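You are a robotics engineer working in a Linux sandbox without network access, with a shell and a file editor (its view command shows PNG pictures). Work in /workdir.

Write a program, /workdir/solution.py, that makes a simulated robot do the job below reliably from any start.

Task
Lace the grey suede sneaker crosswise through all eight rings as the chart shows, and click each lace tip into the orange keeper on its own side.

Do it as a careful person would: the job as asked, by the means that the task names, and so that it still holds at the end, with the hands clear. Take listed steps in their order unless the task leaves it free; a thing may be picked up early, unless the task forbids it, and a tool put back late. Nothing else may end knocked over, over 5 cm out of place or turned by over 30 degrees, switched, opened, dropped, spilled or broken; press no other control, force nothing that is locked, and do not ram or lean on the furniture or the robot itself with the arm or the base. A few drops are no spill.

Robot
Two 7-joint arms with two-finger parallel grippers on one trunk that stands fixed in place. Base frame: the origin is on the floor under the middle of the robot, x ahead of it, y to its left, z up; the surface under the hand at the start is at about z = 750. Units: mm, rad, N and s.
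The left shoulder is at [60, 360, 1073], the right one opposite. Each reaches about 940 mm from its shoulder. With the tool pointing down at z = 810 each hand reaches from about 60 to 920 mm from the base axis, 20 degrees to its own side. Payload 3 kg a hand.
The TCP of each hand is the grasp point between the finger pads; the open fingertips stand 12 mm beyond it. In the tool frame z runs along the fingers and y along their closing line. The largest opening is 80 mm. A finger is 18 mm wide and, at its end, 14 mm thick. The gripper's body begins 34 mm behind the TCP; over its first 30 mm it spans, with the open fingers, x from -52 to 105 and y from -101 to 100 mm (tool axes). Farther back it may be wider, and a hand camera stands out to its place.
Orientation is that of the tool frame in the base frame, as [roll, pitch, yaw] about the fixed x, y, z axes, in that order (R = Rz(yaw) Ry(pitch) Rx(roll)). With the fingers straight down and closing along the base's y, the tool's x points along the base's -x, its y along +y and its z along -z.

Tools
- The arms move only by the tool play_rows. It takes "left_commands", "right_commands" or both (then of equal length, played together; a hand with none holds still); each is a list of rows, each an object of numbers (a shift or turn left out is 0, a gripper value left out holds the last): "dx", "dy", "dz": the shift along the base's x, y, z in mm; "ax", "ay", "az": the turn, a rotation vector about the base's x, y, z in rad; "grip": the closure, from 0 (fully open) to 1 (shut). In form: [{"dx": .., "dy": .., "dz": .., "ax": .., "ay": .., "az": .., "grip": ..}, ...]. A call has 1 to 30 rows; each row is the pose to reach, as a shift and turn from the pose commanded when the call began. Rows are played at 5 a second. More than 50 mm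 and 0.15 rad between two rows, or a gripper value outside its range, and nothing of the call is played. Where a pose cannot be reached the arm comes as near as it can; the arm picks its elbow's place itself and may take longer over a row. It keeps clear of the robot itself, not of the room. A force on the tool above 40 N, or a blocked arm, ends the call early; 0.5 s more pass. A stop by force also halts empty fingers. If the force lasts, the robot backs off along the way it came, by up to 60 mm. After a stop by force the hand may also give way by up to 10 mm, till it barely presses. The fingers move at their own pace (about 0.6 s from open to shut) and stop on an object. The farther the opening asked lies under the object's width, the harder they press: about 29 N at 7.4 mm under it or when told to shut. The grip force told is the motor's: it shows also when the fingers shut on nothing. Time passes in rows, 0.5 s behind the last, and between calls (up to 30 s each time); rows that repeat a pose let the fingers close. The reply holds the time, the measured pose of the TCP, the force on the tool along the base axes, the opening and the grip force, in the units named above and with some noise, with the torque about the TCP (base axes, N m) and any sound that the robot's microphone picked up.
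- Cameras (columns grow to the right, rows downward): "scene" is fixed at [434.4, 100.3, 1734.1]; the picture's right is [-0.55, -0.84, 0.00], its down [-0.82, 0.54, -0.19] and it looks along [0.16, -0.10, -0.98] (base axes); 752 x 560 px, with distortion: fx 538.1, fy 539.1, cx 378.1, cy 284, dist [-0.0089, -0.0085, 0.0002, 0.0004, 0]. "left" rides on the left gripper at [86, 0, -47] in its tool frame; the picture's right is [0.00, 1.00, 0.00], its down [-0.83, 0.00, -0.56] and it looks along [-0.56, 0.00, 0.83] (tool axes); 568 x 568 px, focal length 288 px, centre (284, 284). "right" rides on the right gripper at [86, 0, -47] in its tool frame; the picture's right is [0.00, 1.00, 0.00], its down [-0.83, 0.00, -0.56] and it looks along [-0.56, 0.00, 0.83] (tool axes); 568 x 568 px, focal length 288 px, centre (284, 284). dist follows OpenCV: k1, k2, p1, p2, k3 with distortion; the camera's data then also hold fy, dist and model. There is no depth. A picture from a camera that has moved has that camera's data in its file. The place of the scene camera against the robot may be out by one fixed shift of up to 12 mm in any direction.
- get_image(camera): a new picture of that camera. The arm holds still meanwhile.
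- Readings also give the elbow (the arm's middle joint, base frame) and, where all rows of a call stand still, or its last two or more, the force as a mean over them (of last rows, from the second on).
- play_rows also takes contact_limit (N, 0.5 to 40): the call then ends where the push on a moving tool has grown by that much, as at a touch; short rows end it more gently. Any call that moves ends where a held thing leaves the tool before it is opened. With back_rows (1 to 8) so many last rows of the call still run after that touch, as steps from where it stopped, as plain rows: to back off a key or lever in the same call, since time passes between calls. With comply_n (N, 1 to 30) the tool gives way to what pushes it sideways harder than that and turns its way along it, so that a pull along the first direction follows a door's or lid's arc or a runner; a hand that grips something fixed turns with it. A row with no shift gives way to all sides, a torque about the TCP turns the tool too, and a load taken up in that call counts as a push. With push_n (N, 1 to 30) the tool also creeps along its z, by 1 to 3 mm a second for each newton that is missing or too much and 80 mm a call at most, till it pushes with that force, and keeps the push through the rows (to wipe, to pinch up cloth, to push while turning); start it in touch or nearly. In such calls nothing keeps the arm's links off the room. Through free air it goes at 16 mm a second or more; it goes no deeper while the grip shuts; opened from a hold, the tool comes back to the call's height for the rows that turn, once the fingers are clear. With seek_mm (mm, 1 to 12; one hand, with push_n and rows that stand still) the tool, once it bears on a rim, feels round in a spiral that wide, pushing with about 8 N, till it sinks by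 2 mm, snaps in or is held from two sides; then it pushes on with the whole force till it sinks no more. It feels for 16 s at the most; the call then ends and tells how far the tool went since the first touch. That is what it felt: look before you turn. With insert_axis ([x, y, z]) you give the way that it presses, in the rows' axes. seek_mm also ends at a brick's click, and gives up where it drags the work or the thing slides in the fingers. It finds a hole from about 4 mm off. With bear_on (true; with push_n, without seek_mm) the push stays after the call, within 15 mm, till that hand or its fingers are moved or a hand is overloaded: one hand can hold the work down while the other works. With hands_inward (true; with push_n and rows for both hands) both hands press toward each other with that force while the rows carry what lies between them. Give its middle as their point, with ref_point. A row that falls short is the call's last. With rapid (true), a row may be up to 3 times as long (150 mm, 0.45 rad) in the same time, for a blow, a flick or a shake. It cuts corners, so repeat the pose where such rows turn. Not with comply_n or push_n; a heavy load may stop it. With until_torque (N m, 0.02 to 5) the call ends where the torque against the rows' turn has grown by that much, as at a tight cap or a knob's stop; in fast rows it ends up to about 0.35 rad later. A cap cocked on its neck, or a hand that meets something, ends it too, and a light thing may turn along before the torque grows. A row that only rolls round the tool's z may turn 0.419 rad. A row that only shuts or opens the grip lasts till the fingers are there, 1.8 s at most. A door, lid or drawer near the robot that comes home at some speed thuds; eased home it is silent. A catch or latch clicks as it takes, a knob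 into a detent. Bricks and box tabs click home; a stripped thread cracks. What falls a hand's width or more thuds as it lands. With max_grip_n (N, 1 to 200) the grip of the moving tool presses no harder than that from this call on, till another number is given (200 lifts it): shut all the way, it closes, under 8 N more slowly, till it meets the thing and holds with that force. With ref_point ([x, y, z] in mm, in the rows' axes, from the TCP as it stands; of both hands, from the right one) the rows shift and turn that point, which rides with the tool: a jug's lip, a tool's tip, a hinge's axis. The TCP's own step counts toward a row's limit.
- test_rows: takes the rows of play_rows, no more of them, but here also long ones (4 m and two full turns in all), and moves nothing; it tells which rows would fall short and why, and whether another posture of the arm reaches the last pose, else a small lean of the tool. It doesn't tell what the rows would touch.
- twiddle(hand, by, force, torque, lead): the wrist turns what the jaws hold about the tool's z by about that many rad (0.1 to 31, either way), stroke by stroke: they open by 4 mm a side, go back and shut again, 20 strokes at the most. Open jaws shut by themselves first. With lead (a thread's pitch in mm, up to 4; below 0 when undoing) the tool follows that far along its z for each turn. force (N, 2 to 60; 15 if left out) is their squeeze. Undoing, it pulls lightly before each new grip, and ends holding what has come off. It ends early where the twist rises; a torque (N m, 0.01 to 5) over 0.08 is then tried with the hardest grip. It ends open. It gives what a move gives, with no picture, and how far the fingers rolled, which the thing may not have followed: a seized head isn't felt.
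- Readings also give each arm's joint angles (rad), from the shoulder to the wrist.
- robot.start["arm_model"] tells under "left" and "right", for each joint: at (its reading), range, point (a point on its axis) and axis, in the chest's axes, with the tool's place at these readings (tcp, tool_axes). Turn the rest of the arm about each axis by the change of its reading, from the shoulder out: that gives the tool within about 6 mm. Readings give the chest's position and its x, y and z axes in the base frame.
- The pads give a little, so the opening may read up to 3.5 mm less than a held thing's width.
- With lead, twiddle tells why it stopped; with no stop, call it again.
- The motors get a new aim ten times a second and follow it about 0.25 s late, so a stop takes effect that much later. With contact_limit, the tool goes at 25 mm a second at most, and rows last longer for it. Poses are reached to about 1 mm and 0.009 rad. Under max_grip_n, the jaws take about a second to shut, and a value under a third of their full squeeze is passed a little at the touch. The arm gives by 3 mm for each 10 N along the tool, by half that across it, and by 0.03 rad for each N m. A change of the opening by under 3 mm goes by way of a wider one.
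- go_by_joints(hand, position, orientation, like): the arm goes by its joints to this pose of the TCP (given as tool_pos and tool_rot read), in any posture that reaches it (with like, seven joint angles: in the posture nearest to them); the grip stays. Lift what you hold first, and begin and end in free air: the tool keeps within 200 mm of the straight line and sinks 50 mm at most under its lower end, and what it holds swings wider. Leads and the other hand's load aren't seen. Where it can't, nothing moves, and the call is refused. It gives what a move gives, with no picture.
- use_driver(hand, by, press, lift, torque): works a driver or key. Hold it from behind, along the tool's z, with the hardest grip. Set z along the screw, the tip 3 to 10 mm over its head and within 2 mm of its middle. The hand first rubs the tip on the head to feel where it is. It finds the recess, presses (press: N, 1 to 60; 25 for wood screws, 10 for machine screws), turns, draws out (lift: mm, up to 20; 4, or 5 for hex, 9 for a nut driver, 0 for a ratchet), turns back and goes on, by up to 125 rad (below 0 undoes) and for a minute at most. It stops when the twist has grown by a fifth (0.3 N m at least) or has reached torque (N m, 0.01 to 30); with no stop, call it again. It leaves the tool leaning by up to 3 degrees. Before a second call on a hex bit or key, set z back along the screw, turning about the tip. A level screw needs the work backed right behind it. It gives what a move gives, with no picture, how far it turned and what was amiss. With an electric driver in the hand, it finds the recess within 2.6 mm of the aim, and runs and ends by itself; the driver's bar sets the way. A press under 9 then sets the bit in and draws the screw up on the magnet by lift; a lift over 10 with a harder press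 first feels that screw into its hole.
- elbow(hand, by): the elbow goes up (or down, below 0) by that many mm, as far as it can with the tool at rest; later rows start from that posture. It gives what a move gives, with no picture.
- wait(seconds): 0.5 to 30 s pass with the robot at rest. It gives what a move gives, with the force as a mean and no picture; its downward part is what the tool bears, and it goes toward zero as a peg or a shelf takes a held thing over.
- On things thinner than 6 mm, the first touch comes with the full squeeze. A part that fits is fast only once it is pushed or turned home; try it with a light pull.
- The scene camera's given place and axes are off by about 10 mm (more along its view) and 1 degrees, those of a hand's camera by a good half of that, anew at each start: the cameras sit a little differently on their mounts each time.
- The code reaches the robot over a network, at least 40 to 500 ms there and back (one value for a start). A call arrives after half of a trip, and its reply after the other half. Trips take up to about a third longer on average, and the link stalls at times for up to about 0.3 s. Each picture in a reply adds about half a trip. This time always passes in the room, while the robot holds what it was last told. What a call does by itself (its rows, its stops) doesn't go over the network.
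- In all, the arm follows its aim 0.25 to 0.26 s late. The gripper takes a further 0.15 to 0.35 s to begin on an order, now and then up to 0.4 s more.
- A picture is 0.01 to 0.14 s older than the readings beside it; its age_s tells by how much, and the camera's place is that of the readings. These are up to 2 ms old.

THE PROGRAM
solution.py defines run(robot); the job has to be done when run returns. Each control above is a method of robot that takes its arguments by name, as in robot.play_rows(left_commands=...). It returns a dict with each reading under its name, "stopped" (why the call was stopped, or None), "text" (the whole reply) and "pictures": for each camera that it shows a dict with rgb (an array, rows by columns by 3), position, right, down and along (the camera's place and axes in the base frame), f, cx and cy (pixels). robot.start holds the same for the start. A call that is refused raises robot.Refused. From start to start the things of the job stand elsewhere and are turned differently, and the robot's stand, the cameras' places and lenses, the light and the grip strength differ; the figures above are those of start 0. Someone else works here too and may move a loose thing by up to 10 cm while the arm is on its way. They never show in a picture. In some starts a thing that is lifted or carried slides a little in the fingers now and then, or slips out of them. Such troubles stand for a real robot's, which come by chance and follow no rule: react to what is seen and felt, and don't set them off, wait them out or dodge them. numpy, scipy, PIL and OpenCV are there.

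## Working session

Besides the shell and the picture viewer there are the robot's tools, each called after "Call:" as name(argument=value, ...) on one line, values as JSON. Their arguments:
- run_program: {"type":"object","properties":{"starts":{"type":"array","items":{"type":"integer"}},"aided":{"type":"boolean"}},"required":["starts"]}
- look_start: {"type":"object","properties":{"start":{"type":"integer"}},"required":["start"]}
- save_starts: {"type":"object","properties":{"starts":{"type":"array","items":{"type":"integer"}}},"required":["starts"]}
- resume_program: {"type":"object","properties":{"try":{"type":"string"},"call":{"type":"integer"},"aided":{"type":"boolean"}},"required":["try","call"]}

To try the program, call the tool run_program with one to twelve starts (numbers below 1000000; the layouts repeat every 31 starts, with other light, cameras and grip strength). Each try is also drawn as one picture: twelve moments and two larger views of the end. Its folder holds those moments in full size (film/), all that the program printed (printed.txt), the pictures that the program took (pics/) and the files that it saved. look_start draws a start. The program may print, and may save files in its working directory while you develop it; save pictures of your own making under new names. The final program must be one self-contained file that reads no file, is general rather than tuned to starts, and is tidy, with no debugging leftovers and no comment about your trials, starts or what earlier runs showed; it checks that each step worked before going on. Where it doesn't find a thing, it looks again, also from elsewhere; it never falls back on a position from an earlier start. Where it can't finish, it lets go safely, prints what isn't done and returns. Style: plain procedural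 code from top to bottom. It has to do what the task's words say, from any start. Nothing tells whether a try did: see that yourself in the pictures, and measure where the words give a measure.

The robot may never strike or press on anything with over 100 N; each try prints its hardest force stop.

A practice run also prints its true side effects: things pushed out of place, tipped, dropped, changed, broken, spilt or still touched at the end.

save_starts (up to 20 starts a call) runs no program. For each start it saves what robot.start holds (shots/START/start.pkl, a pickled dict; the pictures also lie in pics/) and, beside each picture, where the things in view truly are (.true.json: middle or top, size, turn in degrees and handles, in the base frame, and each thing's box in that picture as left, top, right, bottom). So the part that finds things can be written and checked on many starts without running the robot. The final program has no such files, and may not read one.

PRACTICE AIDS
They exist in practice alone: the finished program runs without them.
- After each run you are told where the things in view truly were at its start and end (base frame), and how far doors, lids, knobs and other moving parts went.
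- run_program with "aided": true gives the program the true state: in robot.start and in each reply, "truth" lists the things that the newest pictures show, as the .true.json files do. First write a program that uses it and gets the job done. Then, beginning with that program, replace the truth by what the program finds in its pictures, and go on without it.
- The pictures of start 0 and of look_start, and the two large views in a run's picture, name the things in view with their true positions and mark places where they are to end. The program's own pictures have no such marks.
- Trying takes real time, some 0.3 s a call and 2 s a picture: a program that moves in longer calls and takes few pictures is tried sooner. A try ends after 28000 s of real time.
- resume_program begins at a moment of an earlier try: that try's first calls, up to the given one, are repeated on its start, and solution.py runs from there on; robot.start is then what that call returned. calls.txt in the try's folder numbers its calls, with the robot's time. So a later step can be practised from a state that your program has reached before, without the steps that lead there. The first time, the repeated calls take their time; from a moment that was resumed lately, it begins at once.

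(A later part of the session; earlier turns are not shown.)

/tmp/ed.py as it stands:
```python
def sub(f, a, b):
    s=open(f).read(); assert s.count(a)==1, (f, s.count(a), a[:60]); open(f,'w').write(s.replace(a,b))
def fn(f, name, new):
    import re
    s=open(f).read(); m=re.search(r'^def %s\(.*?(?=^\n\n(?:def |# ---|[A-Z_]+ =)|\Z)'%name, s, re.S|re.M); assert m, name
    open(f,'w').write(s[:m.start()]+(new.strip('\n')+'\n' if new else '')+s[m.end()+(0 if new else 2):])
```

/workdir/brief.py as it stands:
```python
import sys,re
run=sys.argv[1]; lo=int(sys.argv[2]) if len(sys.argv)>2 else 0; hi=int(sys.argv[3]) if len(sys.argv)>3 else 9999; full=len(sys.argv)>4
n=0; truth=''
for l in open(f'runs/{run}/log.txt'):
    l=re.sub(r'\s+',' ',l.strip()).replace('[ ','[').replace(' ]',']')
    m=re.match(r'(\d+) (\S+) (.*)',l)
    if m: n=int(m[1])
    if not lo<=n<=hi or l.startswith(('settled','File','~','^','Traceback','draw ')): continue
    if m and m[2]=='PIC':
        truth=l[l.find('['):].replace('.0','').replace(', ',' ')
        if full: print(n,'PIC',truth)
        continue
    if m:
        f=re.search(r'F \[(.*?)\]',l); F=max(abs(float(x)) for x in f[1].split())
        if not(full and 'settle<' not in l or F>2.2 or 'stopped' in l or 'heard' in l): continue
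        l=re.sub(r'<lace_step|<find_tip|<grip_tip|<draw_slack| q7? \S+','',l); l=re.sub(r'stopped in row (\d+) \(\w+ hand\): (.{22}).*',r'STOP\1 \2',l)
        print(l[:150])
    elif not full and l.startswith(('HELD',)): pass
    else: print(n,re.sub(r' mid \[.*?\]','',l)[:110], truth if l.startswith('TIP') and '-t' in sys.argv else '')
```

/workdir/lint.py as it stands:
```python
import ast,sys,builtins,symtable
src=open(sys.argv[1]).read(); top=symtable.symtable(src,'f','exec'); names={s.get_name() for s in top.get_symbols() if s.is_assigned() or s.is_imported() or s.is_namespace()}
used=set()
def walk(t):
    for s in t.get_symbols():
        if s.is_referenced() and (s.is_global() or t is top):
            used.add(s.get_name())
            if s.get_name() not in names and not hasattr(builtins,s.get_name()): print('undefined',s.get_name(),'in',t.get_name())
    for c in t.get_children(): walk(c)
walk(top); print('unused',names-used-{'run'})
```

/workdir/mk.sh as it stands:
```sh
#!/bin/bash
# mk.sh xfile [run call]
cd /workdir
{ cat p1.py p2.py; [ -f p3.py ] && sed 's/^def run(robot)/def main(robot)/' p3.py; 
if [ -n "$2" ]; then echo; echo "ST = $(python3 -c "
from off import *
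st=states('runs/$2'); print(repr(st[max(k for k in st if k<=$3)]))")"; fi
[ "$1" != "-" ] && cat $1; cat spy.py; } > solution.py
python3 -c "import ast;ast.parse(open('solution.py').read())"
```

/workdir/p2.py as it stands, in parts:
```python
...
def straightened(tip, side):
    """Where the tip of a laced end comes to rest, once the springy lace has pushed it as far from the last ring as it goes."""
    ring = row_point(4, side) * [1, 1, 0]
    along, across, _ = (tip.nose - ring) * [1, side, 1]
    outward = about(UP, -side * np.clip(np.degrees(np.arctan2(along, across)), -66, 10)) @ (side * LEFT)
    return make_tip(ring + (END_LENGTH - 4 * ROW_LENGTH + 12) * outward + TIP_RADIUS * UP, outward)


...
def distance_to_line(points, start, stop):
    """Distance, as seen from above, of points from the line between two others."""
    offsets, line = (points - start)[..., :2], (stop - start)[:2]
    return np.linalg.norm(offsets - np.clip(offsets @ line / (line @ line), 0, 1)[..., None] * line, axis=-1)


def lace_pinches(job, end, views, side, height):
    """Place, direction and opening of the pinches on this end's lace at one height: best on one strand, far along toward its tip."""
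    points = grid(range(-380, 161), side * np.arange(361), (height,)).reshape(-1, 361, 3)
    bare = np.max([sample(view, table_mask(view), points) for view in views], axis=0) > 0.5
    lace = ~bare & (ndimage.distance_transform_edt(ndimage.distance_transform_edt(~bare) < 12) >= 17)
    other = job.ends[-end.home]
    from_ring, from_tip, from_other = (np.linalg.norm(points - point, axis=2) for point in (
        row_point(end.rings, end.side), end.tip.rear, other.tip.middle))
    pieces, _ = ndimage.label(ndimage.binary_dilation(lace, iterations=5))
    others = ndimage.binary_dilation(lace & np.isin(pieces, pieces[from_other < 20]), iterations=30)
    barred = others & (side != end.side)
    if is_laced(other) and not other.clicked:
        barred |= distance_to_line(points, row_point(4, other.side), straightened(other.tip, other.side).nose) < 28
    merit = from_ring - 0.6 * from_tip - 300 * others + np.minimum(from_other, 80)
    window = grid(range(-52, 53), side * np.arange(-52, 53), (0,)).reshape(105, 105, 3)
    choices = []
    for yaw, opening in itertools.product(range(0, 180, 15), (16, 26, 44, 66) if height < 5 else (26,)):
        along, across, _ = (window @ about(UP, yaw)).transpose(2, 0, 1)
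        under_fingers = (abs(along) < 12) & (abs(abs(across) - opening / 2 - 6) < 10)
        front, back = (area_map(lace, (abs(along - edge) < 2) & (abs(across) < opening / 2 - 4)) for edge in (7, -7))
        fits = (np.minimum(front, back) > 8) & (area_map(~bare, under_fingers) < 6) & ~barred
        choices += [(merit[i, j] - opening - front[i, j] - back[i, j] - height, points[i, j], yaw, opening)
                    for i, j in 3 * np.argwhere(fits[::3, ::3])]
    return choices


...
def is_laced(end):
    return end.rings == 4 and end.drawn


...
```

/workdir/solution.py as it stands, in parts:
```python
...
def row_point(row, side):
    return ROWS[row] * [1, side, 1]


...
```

View /tmp/m.png

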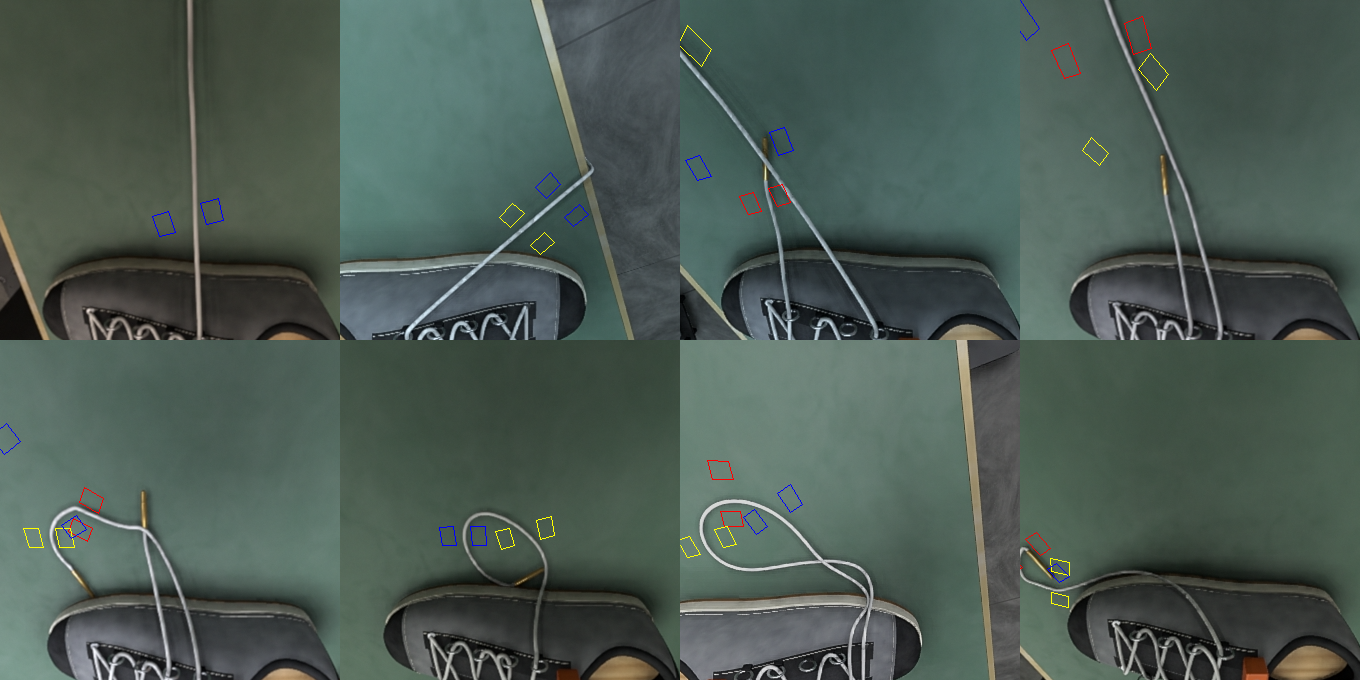

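```bash
cd /workdir && cat > /tmp/e7.py <<'E'
import sys; sys.path.insert(0,'/tmp')
from ed import *
sub('p2.py','''    barred = others & (side != end.side)
    if is_laced(other) and not other.clicked:
        barred |= distance_to_line(points, row_point(4, other.side), straightened(other.tip, other.side).nose) < 28
''','''    lace &= ~others | (side == end.side)
    if is_laced(other) and not other.clicked:
        lace &= distance_to_line(points, row_point(4, other.side), straightened(other.tip, other.side).nose) > 28
''')
sub('p2.py',' & ~barred','')
E
python3 /tmp/e7.py; ./mk.sh - && python3 lint.py solution.py; python3 /tmp/reg.py 1 | cut -c1-900
```

```text
unused {'pickle', 'restore'}
779 median 1.6546406088625814 >2.5: 91 >12: 24 false 14
022:0:72=4 022:0:130=1f 022:0:241=18f 022:0:245=99 022:0:249=4 022:12:66=4 022:12:410=4 022:12:414=4 022:25:254=99 022:25:330=99 022:25:334=99 022:7:343=99 022:7:347=99 022:7:431=7 022:7:447=99 022:7:559=8 022:7:596=1f 022:9:266=99 022:9:270=99 022:9:274=9 022:9:646=99 022:9:650=99 022:9:654=99 031:33:309=1f 031:33:313=1f 031:33:484=2f 031:36:319=4 031:36:438=99 031:36:442=1ff 031:36:446=2ff 031:36:522=99 031:36:526=99 031:37:620=1f 031:39:444=99 031:39:651=99 031:41:582=2f 031:46:416=75f 031:49:509=68f 031:49:513=99 031:50:403=99 031:50:407=1f 031:50:524=51 031:51:75=4 031:51:125=99 031:51:538=2f
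```

Call:
run_program(starts=[67,81,87,69,75,71,91,68,88,86,89,62], aided=true)

```text
start 67: the program ran to its end; ended at 1377 s after 672 calls; force stops 0; side effects: none; picture: runs/032_start67/film.png
truly, at the start (base frame, mm): white shoelace middle [766.0, 9.0, 757.0]; brass lace tip middle [699.0, 93.0, 753.0], turned -135.0 degrees; white shoelace middle [591.0, -164.0, 757.0]; brass lace tip middle [508.0, -97.0, 753.0], turned -135.0 degrees; grey suede sneaker middle [672.0, -71.0, 812.0], turned -135.0 degrees
truly, at the end (base frame, mm): white shoelace middle [692.0, -65.0, 828.0]; brass lace tip middle [710.0, -92.0, 883.0], turned -106.0 degrees; white shoelace middle [658.0, -86.0, 829.0]; brass lace tip middle [692.0, -110.0, 883.0], turned -36.0 degrees
truly, parts that move: brown card box lid flap turns from 90 (shut) to 0 (open) degrees: 0 at the start, 0 to 0 on the way, 0 at the end; brown card box right lid wing turns from 90 (shut) to 0 (open) degrees: 0 at the start, 0 to 0 on the way, 0 at the end; brown card box lid turns from 90 (shut) to 0 (open) degrees: 0 at the start, 0 to 0 on the way, 0 at the end; brown card box left lid wing turns from 90 (shut) to 0 (open) degrees: 0 at the start, 0 to 0 on the way, 0 at the end; brown card box right back ear turns from 90 (shut) to 0 (open) degrees: 0 at the start, 0 to 0 on the way, 0 at the end; brown card box back wall turns from 90 (shut) to 0 (open) degrees: -0 at the start, -0 to -0 on the way, -0 at the end; brown card box left back ear turns from 90 (shut) to 0 (open) degrees: 0 at the start, 0 to 0 on the way, 0 at the end; brown card box right side turns from 90 (shut) to 0 (open) degrees: 0 at the start, 0 to 0 on the way, 0 at the end
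[(4, True), (4, True)]
calls 672 cpu 13

start 81: the program ran to its end; ended at 1898 s after 1080 calls; force stops 0; side effects: none; picture: runs/032_start81/film.png
truly, at the start (base frame, mm): white shoelace middle [776.0, 91.0, 757.0]; brass lace tip middle [746.0, 194.0, 753.0], turned -157.0 degrees; white shoelace middle [549.0, -3.0, 757.0]; brass lace tip middle [497.0, 90.0, 753.0], turned -157.0 degrees; grey suede sneaker middle [659.0, 53.0, 812.0], turned -157.0 degrees; lacing chart middle [891.0, -161.0, 892.0], turned -142.0 degrees
truly, at the end (base frame, mm): white shoelace middle [688.0, 135.0, 809.0]; brass lace tip middle [762.0, 349.0, 753.0], turned 170.0 degrees; white shoelace middle [639.0, 55.0, 828.0]; brass lace tip middle [675.0, 17.0, 878.0], turned -58.0 degrees
truly, parts that move: brown card box lid flap turns from 90 (shut) to 0 (open) degrees: 0 at the start, 0 to 0 on the way, 0 at the end; brown card box right lid wing turns from 90 (shut) to 0 (open) degrees: 0 at the start, 0 to 0 on the way, 0 at the end; brown card box lid turns from 90 (shut) to 0 (open) degrees: 0 at the start, 0 to 0 on the way, 0 at the end; brown card box left lid wing turns from 90 (shut) to 0 (open) degrees: 0 at the start, 0 to 0 on the way, 0 at the end; brown card box back wall turns from 90 (shut) to 0 (open) degrees: -0 at the start, -0 to -0 on the way, -0 at the end; brown card box right back ear turns from 90 (shut) to 0 (open) degrees: 0 at the start, 0 to 0 on the way, 0 at the end; brown card box left back ear turns from 90 (shut) to 0 (open) degrees: 0 at the start, 0 to 0 on the way, 0 at the end; brown card box right side turns from 90 (shut) to 0 (open) degrees: 0 at the start, 0 to 0 on the way, 0 at the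 end
[(4, False), (4, False)]
calls 1080 cpu 34

start 87: the program ran to its end; ended at 1610 s after 815 calls; force stops 0; side effects: none; picture: runs/032_start87/film.png
truly, at the start (base frame, mm): white shoelace middle [807.0, -174.0, 757.0]; brass lace tip middle [777.0, -72.0, 753.0], turned -157.0 degrees; white shoelace middle [581.0, -270.0, 757.0]; brass lace tip middle [528.0, -177.0, 753.0], turned -157.0 degrees; grey suede sneaker middle [690.0, -213.0, 812.0], turned -157.0 degrees
truly, at the end (base frame, mm): white shoelace middle [714.0, -210.0, 829.0]; brass lace tip middle [721.0, -251.0, 883.0], turned 14.0 degrees; white shoelace middle [677.0, -231.0, 828.0]; brass lace tip middle [697.0, -261.0, 883.0], turned -149.0 degrees
truly, parts that move: brown card box lid flap turns from 90 (shut) to 0 (open) degrees: 0 at the start, 0 to 0 on the way, 0 at the end; brown card box lid turns from 90 (shut) to 0 (open) degrees: 0 at the start, 0 to 0 on the way, 0 at the end; brown card box left lid wing turns from 90 (shut) to 0 (open) degrees: 0 at the start, 0 to 0 on the way, 0 at the end; brown card box right lid wing turns from 90 (shut) to 0 (open) degrees: 0 at the start, 0 to 0 on the way, 0 at the end; brown card box right back ear turns from 90 (shut) to 0 (open) degrees: 0 at the start, 0 to 0 on the way, 0 at the end; brown card box back wall turns from 90 (shut) to 0 (open) degrees: -0 at the start, -0 to -0 on the way, -0 at the end; brown card box left back ear turns from 90 (shut) to 0 (open) degrees: 0 at the start, 0 to 0 on the way, 0 at the end
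[(4, True), (4, True)]
calls 815 cpu 22

start 69: the program ran to its end; ended at 1897 s after 771 calls; force stops 0; side effects: none; picture: runs/032_start69/film.png
truly, at the start (base frame, mm): white shoelace middle [712.0, -110.0, 757.0]; brass lace tip middle [637.0, -34.0, 753.0], turned -129.0 degrees; white shoelace middle [559.0, -302.0, 757.0]; brass lace tip middle [468.0, -245.0, 753.0], turned -129.0 degrees; grey suede sneaker middle [628.0, -200.0, 812.0], turned -129.0 degrees
truly, at the end (base frame, mm): white shoelace middle [638.0, -188.0, 829.0]; brass lace tip middle [667.0, -220.0, 883.0], turned -36.0 degrees; white shoelace middle [618.0, -227.0, 829.0]; brass lace tip middle [651.0, -241.0, 883.0], turned -55.0 degrees
truly, parts that move: brown card box lid flap turns from 90 (shut) to 0 (open) degrees: 0 at the start, 0 to 0 on the way, 0 at the end; brown card box right lid wing turns from 90 (shut) to 0 (open) degrees: 0 at the start, 0 to 0 on the way, 0 at the end; brown card box lid turns from 90 (shut) to 0 (open) degrees: 0 at the start, 0 to 0 on the way, 0 at the end; brown card box left lid wing turns from 90 (shut) to 0 (open) degrees: 0 at the start, 0 to 0 on the way, 0 at the end; brown card box right back ear turns from 90 (shut) to 0 (open) degrees: 0 at the start, 0 to 0 on the way, 0 at the end; brown card box back wall turns from 90 (shut) to 0 (open) degrees: -0 at the start, -0 to -0 on the way, -0 at the end; brown card box left back ear turns from 90 (shut) to 0 (open) degrees: 0 at the start, 0 to 0 on the way, 0 at the end
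[(4, True), (4, True)]
calls 771 cpu 17

start 75: the program ran to its end; ended at 1134 s after 590 calls; force stops 1, the hardest at 40 N; side effects: none; picture: runs/032_start75/film.png
truly, at the start (base frame, mm): white shoelace middle [740.0, -162.0, 757.0]; brass lace tip middle [701.0, -62.0, 753.0], turned -152.0 degrees; white shoelace middle [523.0, -277.0, 757.0]; brass lace tip middle [463.0, -189.0, 753.0], turned -152.0 degrees; grey suede sneaker middle [627.0, -211.0, 812.0], turned -152.0 degrees
truly, at the end (base frame, mm): white shoelace middle [647.0, -204.0, 829.0]; brass lace tip middle [660.0, -244.0, 884.0], turned -162.0 degrees; white shoelace middle [614.0, -229.0, 829.0]; brass lace tip middle [637.0, -256.0, 883.0], turned -168.0 degrees
truly, parts that move: brown card box lid flap turns from 90 (shut) to 0 (open) degrees: 0 at the start, 0 to 0 on the way, 0 at the end; brown card box right lid wing turns from 90 (shut) to 0 (open) degrees: 0 at the start, 0 to 0 on the way, 0 at the end; brown card box lid turns from 90 (shut) to 0 (open) degrees: 0 at the start, 0 to 0 on the way, 0 at the end; brown card box left lid wing turns from 90 (shut) to 0 (open) degrees: 0 at the start, 0 to 0 on the way, 0 at the end; brown card box right back ear turns from 90 (shut) to 0 (open) degrees: 0 at the start, 0 to 0 on the way, 0 at the end; brown card box back wall turns from 90 (shut) to 0 (open) degrees: -0 at the start, -0 to -0 on the way, -0 at the end; brown card box left back ear turns from 90 (shut) to 0 (open) degrees: 0 at the start, 0 to 0 on the way, 0 at the end
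[(4, True), (4, True)]
calls 590 cpu 11

start 71: the program ran to its end; ended at 1068 s after 582 calls; force stops 0; side effects: none; picture: runs/032_start71/film.png
truly, at the start (base frame, mm): white shoelace middle [793.0, 112.0, 757.0]; brass lace tip middle [716.0, 186.0, 753.0], turned -127.0 degrees; white shoelace middle [645.0, -84.0, 757.0]; brass lace tip middle [552.0, -29.0, 753.0], turned -127.0 degrees; grey suede sneaker middle [711.0, 20.0, 812.0], turned -127.0 degrees
truly, at the end (base frame, mm): white shoelace middle [731.0, 28.0, 832.0]; brass lace tip middle [757.0, 2.0, 883.0], turned 169.0 degrees; white shoelace middle [698.0, 5.0, 835.0]; brass lace tip middle [741.0, -19.0, 883.0], turned -101.0 degrees
truly, parts that move: brown card box lid flap turns from 90 (shut) to 0 (open) degrees: 0 at the start, 0 to 0 on the way, 0 at the end; brown card box right lid wing turns from 90 (shut) to 0 (open) degrees: 0 at the start, 0 to 0 on the way, 0 at the end; brown card box lid turns from 90 (shut) to 0 (open) degrees: 0 at the start, 0 to 0 on the way, 0 at the end; brown card box left lid wing turns from 90 (shut) to 0 (open) degrees: 0 at the start, 0 to 0 on the way, 0 at the end; brown card box back wall turns from 90 (shut) to 0 (open) degrees: -0 at the start, -0 to -0 on the way, -0 at the end; brown card box right back ear turns from 90 (shut) to 0 (open) degrees: 0 at the start, 0 to 0 on the way, 0 at the end; brown card box left back ear turns from 90 (shut) to 0 (open) degrees: 0 at the start, 0 to 0 on the way, 0 at the end; brown card box right side turns from 90 (shut) to 0 (open) degrees: 0 at the start, 0 to 0 on the way, 0 at the end
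[(4, True), (4, True)]
calls 582 cpu 10

start 91: the program ran to its end; ended at 1356 s after 635 calls; force stops 0; side effects: none; picture: runs/032_start91/film.png
truly, at the start (base frame, mm): white shoelace middle [729.0, 79.0, 757.0]; brass lace tip middle [642.0, 140.0, 753.0], turned -119.0 degrees; white shoelace middle [612.0, -137.0, 757.0]; brass lace tip middle [513.0, -97.0, 753.0], turned -119.0 degrees; grey suede sneaker middle [662.0, -25.0, 812.0], turned -119.0 degrees; lacing chart middle [891.0, -209.0, 892.0], turned -125.0 degrees
truly, at the end (base frame, mm): white shoelace middle [687.0, -14.0, 830.0]; brass lace tip middle [713.0, -35.0, 883.0], turned 149.0 degrees; white shoelace middle [660.0, -43.0, 829.0]; brass lace tip middle [700.0, -58.0, 883.0], turned -90.0 degrees
truly, parts that move: brown card box lid flap turns from 90 (shut) to 0 (open) degrees: 0 at the start, 0 to 0 on the way, 0 at the end; brown card box right lid wing turns from 90 (shut) to 0 (open) degrees: 0 at the start, 0 to 0 on the way, 0 at the end; brown card box lid turns from 90 (shut) to 0 (open) degrees: 0 at the start, 0 to 0 on the way, 0 at the end; brown card box left lid wing turns from 90 (shut) to 0 (open) degrees: 0 at the start, 0 to 0 on the way, 0 at the end; brown card box back wall turns from 90 (shut) to 0 (open) degrees: -0 at the start, -0 to -0 on the way, -0 at the end; brown card box left back ear turns from 90 (shut) to 0 (open) degrees: 0 at the start, 0 to 0 on the way, 0 at the end; brown card box right back ear turns from 90 (shut) to 0 (open) degrees: 0 at the start, 0 to 0 on the way, 0 at the end; brown card box right side turns from 90 (shut) to 0 (open) degrees: 0 at the start, 0 to 0 on the way, 0 at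 the end
[(4, True), (4, True)]
calls 635 cpu 12

start 68: the program ran to its end; ended at 1415 s after 671 calls; force stops 0; side effects: none; picture: runs/032_start68/film.png
truly, at the start (base frame, mm): white shoelace middle [707.0, 143.0, 757.0]; brass lace tip middle [618.0, 203.0, 753.0], turned -118.0 degrees; white shoelace middle [593.0, -74.0, 757.0]; brass lace tip middle [493.0, -36.0, 753.0], turned -118.0 degrees; grey suede sneaker middle [642.0, 39.0, 812.0], turned -118.0 degrees; lacing chart middle [911.0, -137.0, 892.0], turned -118.0 degrees; brown card box lid flap middle [919.0, 289.0, 751.0], turned to 0.0 degrees (shut 90.0, open 0.0)
truly, at the end (base frame, mm): white shoelace middle [670.0, 43.0, 832.0]; brass lace tip middle [691.0, 28.0, 883.0], turned -119.0 degrees; white shoelace middle [648.0, 13.0, 828.0]; brass lace tip middle [678.0, 5.0, 883.0], turned 153.0 degrees
truly, parts that move: brown card box lid flap turns from 90 (shut) to 0 (open) degrees: 0 at the start, 0 to 0 on the way, 0 at the end; brown card box lid turns from 90 (shut) to 0 (open) degrees: 0 at the start, 0 to 0 on the way, 0 at the end; brown card box left lid wing turns from 90 (shut) to 0 (open) degrees: 0 at the start, 0 to 0 on the way, 0 at the end; brown card box back wall turns from 90 (shut) to 0 (open) degrees: -0 at the start, -0 to -0 on the way, -0 at the end; brown card box left back ear turns from 90 (shut) to 0 (open) degrees: 0 at the start, 0 to 0 on the way, 0 at the end; brown card box right lid wing turns from 90 (shut) to 0 (open) degrees: 0 at the start, 0 to 0 on the way, 0 at the end; brown card box right side turns from 90 (shut) to 0 (open) degrees: 0 at the start, 0 to 0 on the way, 0 at the end; brown card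 box right back ear turns from 90 (shut) to 0 (open) degrees: 0 at the start, 0 to 0 on the way, 0 at the end
[(4, True), (4, True)]
calls 671 cpu 12

start 88: the program ran to its end; ended at 1078 s after 565 calls; force stops 0; side effects: none; picture: runs/032_start88/film.png
truly, at the start (base frame, mm): white shoelace middle [769.0, 143.0, 757.0]; brass lace tip middle [685.0, 210.0, 753.0], turned -122.0 degrees; white shoelace middle [639.0, -65.0, 757.0]; brass lace tip middle [542.0, -19.0, 753.0], turned -122.0 degrees; grey suede sneaker middle [696.0, 44.0, 812.0], turned -122.0 degrees; lacing chart middle [894.0, -225.0, 892.0], turned -126.0 degrees
truly, at the end (base frame, mm): white shoelace middle [706.0, 61.0, 830.0]; brass lace tip middle [743.0, 31.0, 883.0], turned 147.0 degrees; white shoelace middle [697.0, 21.0, 828.0]; brass lace tip middle [729.0, 9.0, 883.0], turned -146.0 degrees
truly, parts that move: brown card box lid flap turns from 90 (shut) to 0 (open) degrees: 0 at the start, 0 to 0 on the way, 0 at the end; brown card box right lid wing turns from 90 (shut) to 0 (open) degrees: 0 at the start, 0 to 0 on the way, 0 at the end; brown card box lid turns from 90 (shut) to 0 (open) degrees: 0 at the start, 0 to 0 on the way, 0 at the end; brown card box left lid wing turns from 90 (shut) to 0 (open) degrees: 0 at the start, 0 to 0 on the way, 0 at the end; brown card box right back ear turns from 90 (shut) to 0 (open) degrees: 0 at the start, 0 to 0 on the way, 0 at the end; brown card box back wall turns from 90 (shut) to 0 (open) degrees: -0 at the start, -0 to -0 on the way, -0 at the end; brown card box left back ear turns from 90 (shut) to 0 (open) degrees: 0 at the start, 0 to 0 on the way, 0 at the end; brown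 card box right side turns from 90 (shut) to 0 (open) degrees: 0 at the start, 0 to 0 on the way, 0 at the end
[(4, True), (4, True)]
calls 565 cpu 11

start 86: the program ran to its end; ended at 1107 s after 569 calls; force stops 0; side effects: none; picture: runs/032_start86/film.png
truly, at the start (base frame, mm): white shoelace middle [668.0, 54.0, 757.0]; brass lace tip middle [591.0, 128.0, 753.0], turned -128.0 degrees; white shoelace middle [519.0, -141.0, 757.0]; brass lace tip middle [427.0, -86.0, 753.0], turned -127.0 degrees; grey suede sneaker middle [586.0, -38.0, 812.0], turned -127.0 degrees; lacing chart middle [885.0, -185.0, 892.0], turned -147.0 degrees; brown card box lid flap middle [884.0, 254.0, 751.0], turned to 0.0 degrees (shut 90.0, open 0.0); brown card box right lid wing middle [875.0, 387.0, 751.0], turned to 0.0 degrees (shut 90.0, open 0.0)
truly, at the end (base frame, mm): white shoelace middle [610.0, -32.0, 828.0]; brass lace tip middle [633.0, -58.0, 883.0], turned 143.0 degrees; white shoelace middle [589.0, -64.0, 829.0]; brass lace tip middle [617.0, -78.0, 883.0], turned -171.0 degrees
truly, parts that move: brown card box lid flap turns from 90 (shut) to 0 (open) degrees: 0 at the start, 0 to 0 on the way, 0 at the end; brown card box right lid wing turns from 90 (shut) to 0 (open) degrees: 0 at the start, 0 to 0 on the way, 0 at the end; brown card box lid turns from 90 (shut) to 0 (open) degrees: 0 at the start, 0 to 0 on the way, 0 at the end; brown card box left lid wing turns from 90 (shut) to 0 (open) degrees: 0 at the start, 0 to 0 on the way, 0 at the end; brown card box back wall turns from 90 (shut) to 0 (open) degrees: -0 at the start, -0 to -0 on the way, -0 at the end; brown card box right back ear turns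 from 90 (shut) to 0 (open) degrees: 0 at the start, 0 to 0 on the way, 0 at the end; brown card box left back ear turns from 90 (shut) to 0 (open) degrees: 0 at the start, 0 to 0 on the way, 0 at the end; brown card box right side turns from 90 (shut) to 0 (open) degrees: 0 at the start, 0 to 0 on the way, 0 at the end
[(4, True), (4, True)]
calls 569 cpu 11

start 89: the program ran to its end; ended at 1142 s after 609 calls; force stops 0; side effects: none; picture: runs/032_start89/film.png
truly, at the start (base frame, mm): white shoelace middle [635.0, 74.0, 757.0]; brass lace tip middle [550.0, 139.0, 753.0], turned -120.0 degrees; white shoelace middle [511.0, -138.0, 757.0]; brass lace tip middle [413.0, -95.0, 753.0], turned -120.0 degrees; lacing chart middle [780.0, -228.0, 892.0], turned -132.0 degrees; grey suede sneaker middle [565.0, -27.0, 812.0], turned -120.0 degrees
truly, at the end (base frame, mm): white shoelace middle [574.0, -10.0, 830.0]; brass lace tip middle [612.0, -39.0, 883.0], turned -161.0 degrees; white shoelace middle [574.0, -51.0, 834.0]; brass lace tip middle [599.0, -61.0, 883.0], turned -180.0 degrees
truly, parts that move: brown card box lid flap turns from 90 (shut) to 0 (open) degrees: 0 at the start, 0 to 0 on the way, 0 at the end; brown card box right lid wing turns from 90 (shut) to 0 (open) degrees: 0 at the start, 0 to 0 on the way, 0 at the end; brown card box lid turns from 90 (shut) to 0 (open) degrees: 0 at the start, 0 to 0 on the way, 0 at the end; brown card box left lid wing turns from 90 (shut) to 0 (open) degrees: 0 at the start, 0 to 0 on the way, 0 at the end; brown card box back wall turns from 90 (shut) to 0 (open) degrees: -0 at the start, -0 to -0 on the way, -0 at the end; brown card box right back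 ear turns from 90 (shut) to 0 (open) degrees: 0 at the start, 0 to 0 on the way, 0 at the end; brown card box left back ear turns from 90 (shut) to 0 (open) degrees: 0 at the start, 0 to 0 on the way, 0 at the end; brown card box right side turns from 90 (shut) to 0 (open) degrees: 0 at the start, 0 to 0 on the way, 0 at the end
[(4, True), (4, True)]
calls 609 cpu 12

start 62: the program ran to its end; ended at 1108 s after 575 calls; force stops 0; side effects: none; picture: runs/032_start62/film.png
truly, at the start (base frame, mm): white shoelace middle [752.0, 16.0, 757.0]; brass lace tip middle [714.0, 116.0, 753.0], turned -153.0 degrees; white shoelace middle [534.0, -96.0, 757.0]; brass lace tip middle [474.0, -7.0, 753.0], turned -153.0 degrees; grey suede sneaker middle [639.0, -31.0, 812.0], turned -153.0 degrees; lacing chart middle [812.0, -266.0, 892.0], turned -125.0 degrees
truly, at the end (base frame, mm): white shoelace middle [662.0, -37.0, 829.0]; brass lace tip middle [673.0, -69.0, 883.0], turned 107.0 degrees; white shoelace middle [631.0, -55.0, 831.0]; brass lace tip middle [650.0, -81.0, 883.0], turned -94.0 degrees
truly, parts that move: brown card box lid flap turns from 90 (shut) to 0 (open) degrees: 0 at the start, 0 to 0 on the way, 0 at the end; brown card box lid turns from 90 (shut) to 0 (open) degrees: 0 at the start, 0 to 0 on the way, 0 at the end; brown card box right lid wing turns from 90 (shut) to 0 (open) degrees: 0 at the start, 0 to 0 on the way, 0 at the end; brown card box left lid wing turns from 90 (shut) to 0 (open) degrees: 0 at the start, 0 to 0 on the way, 0 at the end; brown card box back wall turns from 90 (shut) to 0 (open) degrees: -0 at the start, -0 to -0 on the way, -0 at the end; brown card box left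 back ear turns from 90 (shut) to 0 (open) degrees: 0 at the start, 0 to 0 on the way, 0 at the end; brown card box right back ear turns from 90 (shut) to 0 (open) degrees: 0 at the start, 0 to 0 on the way, 0 at the end; brown card box right side turns from 90 (shut) to 0 (open) degrees: 0 at the start, 0 to 0 on the way, 0 at the end
[(4, True), (4, True)]
calls 575 cpu 11
```

```bash
cd /workdir; python3 ev.py $(ls runs | grep ^032_)
```

```text
== 032_start62
26:A0(-158,135) A0r 81:A1(-101,-212) 102:push_n!(-82,16,101) A1r 133:A2(-77,159) A2r 191:A3(-6,-162) A3r 244:A4(-39,164) 270:B0(-157,-135) shoe3.5 B0r 316:B1(-36,181) B1r 370:B2(-77,-158,6) **387:the tip has slid in the fingers.** 409:B2(-36,-216) B2r 458:B3(-48,161) B3r 518:B4(-64,-217) shoe3.8 538:snap 550:A4(-300,220) 569:snap
== 032_start67
26:A0(-157,135) A0r 71:A1(-103,-213) 92:push_n!(-83,8,103) 93:push_n!(-84,10,103) 94:push_n!(-83,10,102) A1r 139:A2(-79,160) A2r 190:A3(-6,-165) A3r 244:A4(-53,164) 269:B0(-157,-135) B0r 318:B1(-115,158) B1r 370:B2(-80,-153) B2r 425:B3(-123,153) B3r 482:B4(-67,-221) 502:press_!(-2,-21,146) 503:press_!(-2,-21,146) 504:press_!(-2,-21,146) 505:press_!(-2,-21,146) **582:the tip does not click into the keeper.** 603:B4(-223,-215) SHIFT 626:B4(-110,-234) 643:snap 650:A4(-136,300) 666:snap
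== 032_start68
26:A0(-158,135) A0r 77:A1(-103,-212) 99:push_n!(-82,12,103) 100:push_n!(-81,14,103) A1r 135:A2(-78,164) A2r 189:A3(-9,-162) A3r 245:A4(-25,170) 271:B0(-157,-135) shoe3.8 B0r 317:B1(-102,161) B1r 374:B2(-75,-155) B2r 429:B3(-79,162) B3r 492:B4(-64,-218) **596:the tip does not click into the keeper.** 617:B4(-220,-237) 634:snap 645:A4(-47,256) 665:snap
== 032_start69
27:A0(-158,135) A0r 73:A1(-102,-211) A1r 129:A2(-79,162) A2r 168:draw_o!(-48,-49,107) 170:draw_o!(-41,-65,111) 172:draw_o!(-48,-59,111) 174:draw_o!(-43,-69,107) 188:A3(-19,-172) shoe8.6 A3r 247:A4(-12,155) 272:B0(-163,-124) SHIFT 292:B0(-91,-194) B0r 345:B1(-129,154) B1r 402:B2(-77,-159) B2r 465:B3(-21,164) B3r 519:B4(-127,-185) 529:thud **529:the tip slipped out of the fingers.** 546:B4(-148,-115) SHIFT 565:B4(-149,-180) **573:the tip slipped out of the fingers.** 678:B4(1,-266) SHIFT 703:B4(28,-206) 722:snap 731:A4(-105,269) SHIFT 749:A4(-56,231) 765:snap
== 032_start71
26:A0(-158,135) A0r 64:draw_o!(-98,-52,88) 78:A1(-101,-210) A1r 126:draw_o!(-74,47,98) 140:A2(-76,163) A2r 196:A3(-4,-161) A3r 257:A4(-38,167) 284:B0(-157,-135) B0r 335:B1(-96,153) 358:push_n!(-83,-13,103) B1r 395:B2(-74,-154) B2r 434:lower_!(-50,42,101) 450:B3(-34,170) B3r 500:draw_o!(-22,-50,116) 516:B4(-63,-215) shoe4.3 541:press_!(-4,-24,153) 546:snap 557:A4(-196,313) 576:snap
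== 032_start75
27:A0(-157,135) SHIFT 51:A0(-224,199) A0r 99:A1(-93,-213) A1r 154:A2(-80,165) A2r 198:draw_o!(-42,-75,110) 212:A3(-20,-164) A3r 266:A4(-24,159) 294:B0(-157,-135) B0r 350:B1(-70,174) 358:pinch!40N(-64,142,12) B1r 426:B2(-66,-158) B2r 479:B3(-52,159) B3r 537:B4(-63,-208) 554:press_!(-9,-22,145) 554:snap 564:A4(-281,247) 584:snap 585:pop
== 032_start81
26:A0(-158,135) A0r 79:A1(-102,-212) A1r 133:A2(-82,164) A2r 188:A3(-12,-164) A3r 244:A4(-45,171) 269:B0(-157,-135) B0r 317:B1(-158,140) B1r 374:B2(-80,-153) B2r 427:B3(-52,172) B3r 485:B4(-67,-222) 515:press_!(1,-19,146) 516:press_!(1,-19,146) 517:press_!(2,-19,146) 518:press_!(2,-19,146) 519:press_!(1,-19,146) 535:press_!(0,-21,146) 536:press_!(0,-21,145) 537:press_!(0,-21,145) 538:press_!(0,-20,145) 539:press_!(0,-20,145) 544:press_!(3,-20,145) 545:press_!(3,-20,145) 546:press_!(3,-20,145) 547:press_!(3,-20,145) 548:press_!(3,-20,145) **588:the tip does not click into the keeper.** shoe2.6 609:B4(57,-325) HAUL 624:lower_!(10,-200,16) 628:haul_l!(-36,-148,293) 630:haul_l!(-52,-222,25) 639:B4(-54,-313) SHIFT 671:B4(-51,-355) HAUL 691:haul_l!(-62,-156,328) 725:B4(-27,-187) **739:the tip slipped out of the fingers.** shoe999.0 shoe999.0 shoe999.0 shoe999.0 shoe999.0 shoe999.0 shoe999.0 shoe999.0 **763:While recovering: the keeper could not be measured** shoe999.0 shoe999.0 shoe999.0 shoe999.0 shoe999.0 shoe999.0 shoe999.0 shoe999.0 **803:the keeper could not be measured.** shoe999.0 shoe999.0 shoe999.0 shoe999.0 shoe999.0 shoe999.0 shoe999.0 shoe999.0 **826:While recovering: the keeper could not be measured** shoe999.0 shoe999.0 shoe999.0 shoe999.0 shoe999.0 shoe999.0 shoe999.0 shoe999.0 **866:the keeper could not be measured.** shoe999.0 shoe999.0 shoe999.0 shoe999.0 shoe999.0 shoe999.0 shoe999.0 shoe999.0 **889:While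 recovering: the keeper could not be measured** shoe999.0 shoe999.0 shoe999.0 shoe999.0 shoe999.0 shoe999.0 shoe999.0 shoe999.0 **929:the keeper could not be measured.** shoe999.0 shoe999.0 shoe999.0 shoe999.0 shoe999.0 shoe999.0 shoe999.0 shoe999.0 **952:While recovering: the keeper could not be measured** shoe999.0 shoe999.0 shoe999.0 shoe999.0 shoe999.0 shoe999.0 shoe999.0 shoe999.0 **992:the keeper could not be measured.** shoe999.0 shoe999.0 shoe999.0 shoe999.0 shoe999.0 shoe999.0 shoe999.0 shoe999.0 **1015:While recovering: the keeper could not be measured** shoe999.0 shoe999.0 shoe999.0 shoe999.0 shoe999.0 shoe999.0 shoe999.0 shoe999.0 **1055:the keeper could not be measured.** shoe999.0 shoe999.0 shoe999.0 shoe999.0 shoe999.0 shoe999.0 shoe999.0 shoe999.0 **1078:While recovering: the keeper could not be measured** **1080:Not done: the left end is through 4 of its 4 rings** **1080:Not done: the right end is through 4 of its 4 ring**
== 032_start86
26:A0(-157,135) A0r 73:A1(-102,-212) 95:push_n!(-83,11,103) 96:push_n!(-82,12,102) A1r 126:A2(-78,162) A2r 181:A3(-20,-155) A3r 237:A4(-25,160) 262:B0(-157,-135) shoe4.2 B0r 309:B1(-101,162,6) SHIFT 330:B1(-141,215) B1r 382:B2(-75,-158) B2r 435:B3(-106,129) SHIFT 457:B3(-146,198) B3r 516:B4(-63,-217) shoe3.6 535:snap 546:A4(-114,311) 563:press_!(-7,23,142) 563:snap
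== 032_start87
27:A0(-157,135) SHIFT 54:A0(-228,131) A0r 107:A1(-105,-212) A1r 160:A2(-80,168) A2r 195:lower_!(-49,-38,111) **195:something is in the way of the fingers.** A2r **213:the fingers did not close on what they came for.** 227:A2(-45,-33,99) SHIFT **234:the fingers did not close on what they came for.** 248:A2(-46,-30,98) HAUL 266:haul_l!(-65,70,350) 279:A2(-267,36) shoe2.6 A2r 334:A3(-8,-165) A3r 376:draw_o!(-22,51,115) 390:A4(-19,163) 417:B0(-155,-138) shoe3.2 B0r 467:B1(-104,152) B1r 522:B2(-77,-162) B2r 574:B3(-50,157) B3r 639:B4(-66,-216) 659:press_!(-8,-20,150) 664:press_!(-6,-18,149) 665:press_!(-6,-18,149) 666:press_!(-6,-19,149) 667:press_!(-6,-18,149) 668:press_!(-7,-19,149) 671:press_!(-10,-22,150) 676:press_!(-8,-18,149) 677:press_!(-8,-18,149) 678:press_!(-8,-17,149) 679:press_!(-8,-17,149) 680:press_!(-7,-18,149) 685:press_!(-6,-21,149) 692:press_!(-11,-19,149) 699:press_!(-7,-23,149) 706:snap 716:A4(-299,220) SHIFT 743:A4(-264,152) SHIFT **751:the fingers did not close on what they came for.** 765:A4(-306,214) SHIFT 792:A4(-288,182) 809:snap
== 032_start88
26:A0(-157,135) A0r 78:A1(-102,-209) A1r 131:A2(-80,164) A2r 186:A3(-23,-156) A3r 242:A4(-27,159) 269:B0(-157,-135) B0r 323:B1(-100,161) B1r 379:B2(-76,-163) B2r 433:B3(-110,160) 456:push_n!(-31,-14,117) B3r 472:lower_!(-21,-41,109) 490:B4(-63,-212) shoe3.4 509:snap 520:A4(-126,338) **527:the tip slipped out of the fingers.** 542:A4(-123,340) 559:snap
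== 032_start89
26:A0(-158,135) A0r 79:A1(-229,-99) A1r 134:A2(-78,166) A2r 188:A3(-17,-163) 214:push_n!(-35,7,121) A3r 234:draw_o!(-21,55,116) 252:A4(-20,158) 280:B0(-157,-135) B0r 338:B1(-114,156) B1r 397:B2(-78,-159) B2r 460:B3(-95,153) B3r 506:lower_!(-22,-44,107) 524:B4(-46,-216) 544:snap 555:A4(-95,355) SHIFT 562:lower_!(-87,322,16) 581:A4(-135,330) 603:snap
== 032_start91
26:A0(-157,135) A0r 73:A1(-102,-213) A1r 118:draw_o!(-72,52,99) 120:draw_o!(-70,59,102) 122:draw_o!(-73,61,103) 136:A2(-75,148) shoe4.0 160:push_n!(-57,-5,114) A2r 192:A3(-9,-160) A3r 241:draw_o!(-22,50,115) 243:draw_o!(-16,61,117) 245:draw_o!(-21,59,118) 247:draw_o!(-20,60,114) 261:A4(-21,178) 286:B0(-156,-140) shoe3.2 309:push_n!(-110,2,96) 310:push_n!(-110,11,94) B0r 345:B1(-100,164) B1r 415:B2(-66,-165) B2r 478:B3(11,200) SHIFT 506:B3(-152,203) B3r 563:B4(-63,-214) shoe2.7 586:press_!(-6,-22,149) 589:press_!(-6,-22,149) 593:press_!(-6,-24,151) 599:snap 610:A4(-177,330) 629:press_!(-6,24,138) 629:snap
```

```bash
cd /workdir; python3 /tmp/k.py 032; python3 brief.py 032_start75 578 590 f | cut -c1-170; grep -n "pop" runs/032_start75/log.txt | cut -c1-300
```

```text
032_start62 532 held [-24.1   0.   16.5] err [ 3.1  0.5 -0.8] tilt 78 w 4.0 miss 0
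032_start62 561 held [-24.2   0.   16.8] err [ 1.4 -0.  -1. ] tilt 79 w 4.0 miss 0
032_start67 497 held [-24.8  -0.   14.9] err [6.8 0.1 1.6] tilt 78 w 4.1 miss 4
032_start67 638 held [-24.5   0.   16.2] err [0.9 0.3 0.3] tilt 79 w 4.2 miss 0
032_start67 662 held [-24.4   0.   16.6] err [-1.2  0.2  0.3] tilt 78 w 4.3 miss 0
032_start68 509 held [-24.2  -0.   16.2] err [ 6.8  0.2 -0.5] tilt 79 w 4.3 miss 0
032_start68 629 held [-23.3  -0.   17.2] err [-0.9 -0.   0.1] tilt 76 w 4.3 miss 0
032_start68 658 held [-24.3  -0.   16.8] err [-1.3  0.  -0.3] tilt 78 w 4.4 miss 0
032_start69 718 held [-24.6   0.   16.9] err [ 0.8  0.5 -0. ] tilt 78 w 4.0 miss 0
032_start69 761 held [-24.2   0.   16.9] err [ 0.1 -0.8 -0. ] tilt 79 w 4.2 miss 0
032_start71 538 held [-24.9  -0.   17. ] err [ 0.1 -0.6 -1.4] tilt 81 w 4.2 miss 1
032_start71 572 held [-22.1   0.   16.2] err [-5.   0.4  1. ] tilt 78 w 4.1 miss 0
032_start75 550 held [-24.7   0.   17.6] err [-1.4 -0.   0.2] tilt 78 w 4.5 miss 0
032_start75 575 held [-24.8   0.   17.3] err [ 5.7 -0.5 -2.3] tilt 76 w 4.6 miss 0
032_start81 500 held [-24.5   0.   15. ] err [7.2 0.3 0.9] tilt 78 w 4.3 miss 16
032_start81 736 held [-24.    0.   18.4] err [-1.5 -0.1  1.4] tilt 78 w 4.0 miss 1
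032_start86 530 held [-24.8   0.   16.6] err [ 1.9  0.2 -0.8] tilt 80 w 4.1 miss 0
032_start86 558 held [-24.5   0.   17. ] err [ 1.1  0.1 -0.5] tilt 78 w 4.0 miss 0
032_start87 654 held [-24.4   0.   16.6] err [ 1.7  0.5 -4.6] tilt 83 w 4.0 miss 15
032_start87 804 held [-24.9   0.   16.9] err [-9.7 -0.6  1.9] tilt 78 w 3.8 miss 0
032_start88 505 held [-24.5  -0.   17. ] err [-1.2 -0.2  0.7] tilt 78 w 4.2 miss 0
032_start88 554 held [-24.4   0.   16.8] err [ 2.9 -0.5 -0.5] tilt 78 w 4.0 miss 0
032_start89 539 held [-24.2   0.   16.9] err [-0.4 -0.6 -0.4] tilt 78 w 4.2 miss 0
032_start89 597 held [-23.9   0.   16.7] err [ 1.8 -0.4 -0.4] tilt 77 w 4.1 miss 0
032_start91 579 held [-24.    0.   16.9] err [ 1.2 -0.2 -0.2] tilt 78 w 4.3 miss 3
032_start91 621 held [-24.4  -0.   16.8] err [ 4.7  0.2 -1.5] tilt 77 w 3.9 miss 0
579 t1110 press_home<click_in p [-9.6 19.1 145.9] az -38 F [0.8 0. 0.2] w 4.6 g 24.8
580 t1112 press_home<click_in p [-8.8 19.8 142.7] az -37 F [-1.7 -3.1 0.9] w 4.6 g 25.1
581 t1113 press_home<click_in p [-9. 20. 141.] az -37 F [-1.6 -3.8 -0.2] w 4.6 g 25.5
582 t1114 press_home<click_in p [-9.2 19.9 139.5] az -39 F [0.3 -3.9 0.2] w 4.6 g 24.6
583 t1115 press_home<click_in p [-9.1 20.2 138.2] az -38 F [0.4 -3.4 2.] w 4.6 g 25.0
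584 t1117 press_home<click_in p [-8.7 20.2 137.2] az -39 F [0.5 -5.4 5.3] w 4.6 g 24.1 ['heard: snap']
585 t1119 set_opening<release<click_in p [-8.9 19.8 137.8] az -38 F [0.2 0.2 0.6] w 11.3 g 0.1 ['heard: pop']
586 t1124 click_in p [-67.5 66.6 244.6] az -38 F [-0.6 -0.3 0.] w 11.3 g 0.1
587 t1129 view_keeper<check_keeper p [-16. -51.4 228.2] az -108 F [-0.4 0.5 0.] w 79.9 g 0.1
588 PIC [([0 12 134] 0) ([-0 -13 133] 0)]
589 t1130 set_opening<withdraw p [-16.1 -51.2 228.1] az -108 F [0.4 -1.1 -0.1] w 14.3 g 0.0
590 t1134 park<withdraw p [85.5 -409.4 403.9] az -118 F [0.2 0.7 0.4] w 14.3 g 0.0
681:585 t1119 set_opening<release<click_in p [ -8.9  19.8 137.8] az -38 F [0.2 0.2 0.6] w 11.3 g 0.1 q 0.4,1.0,0.1,-0.7  ['heard: pop']
```

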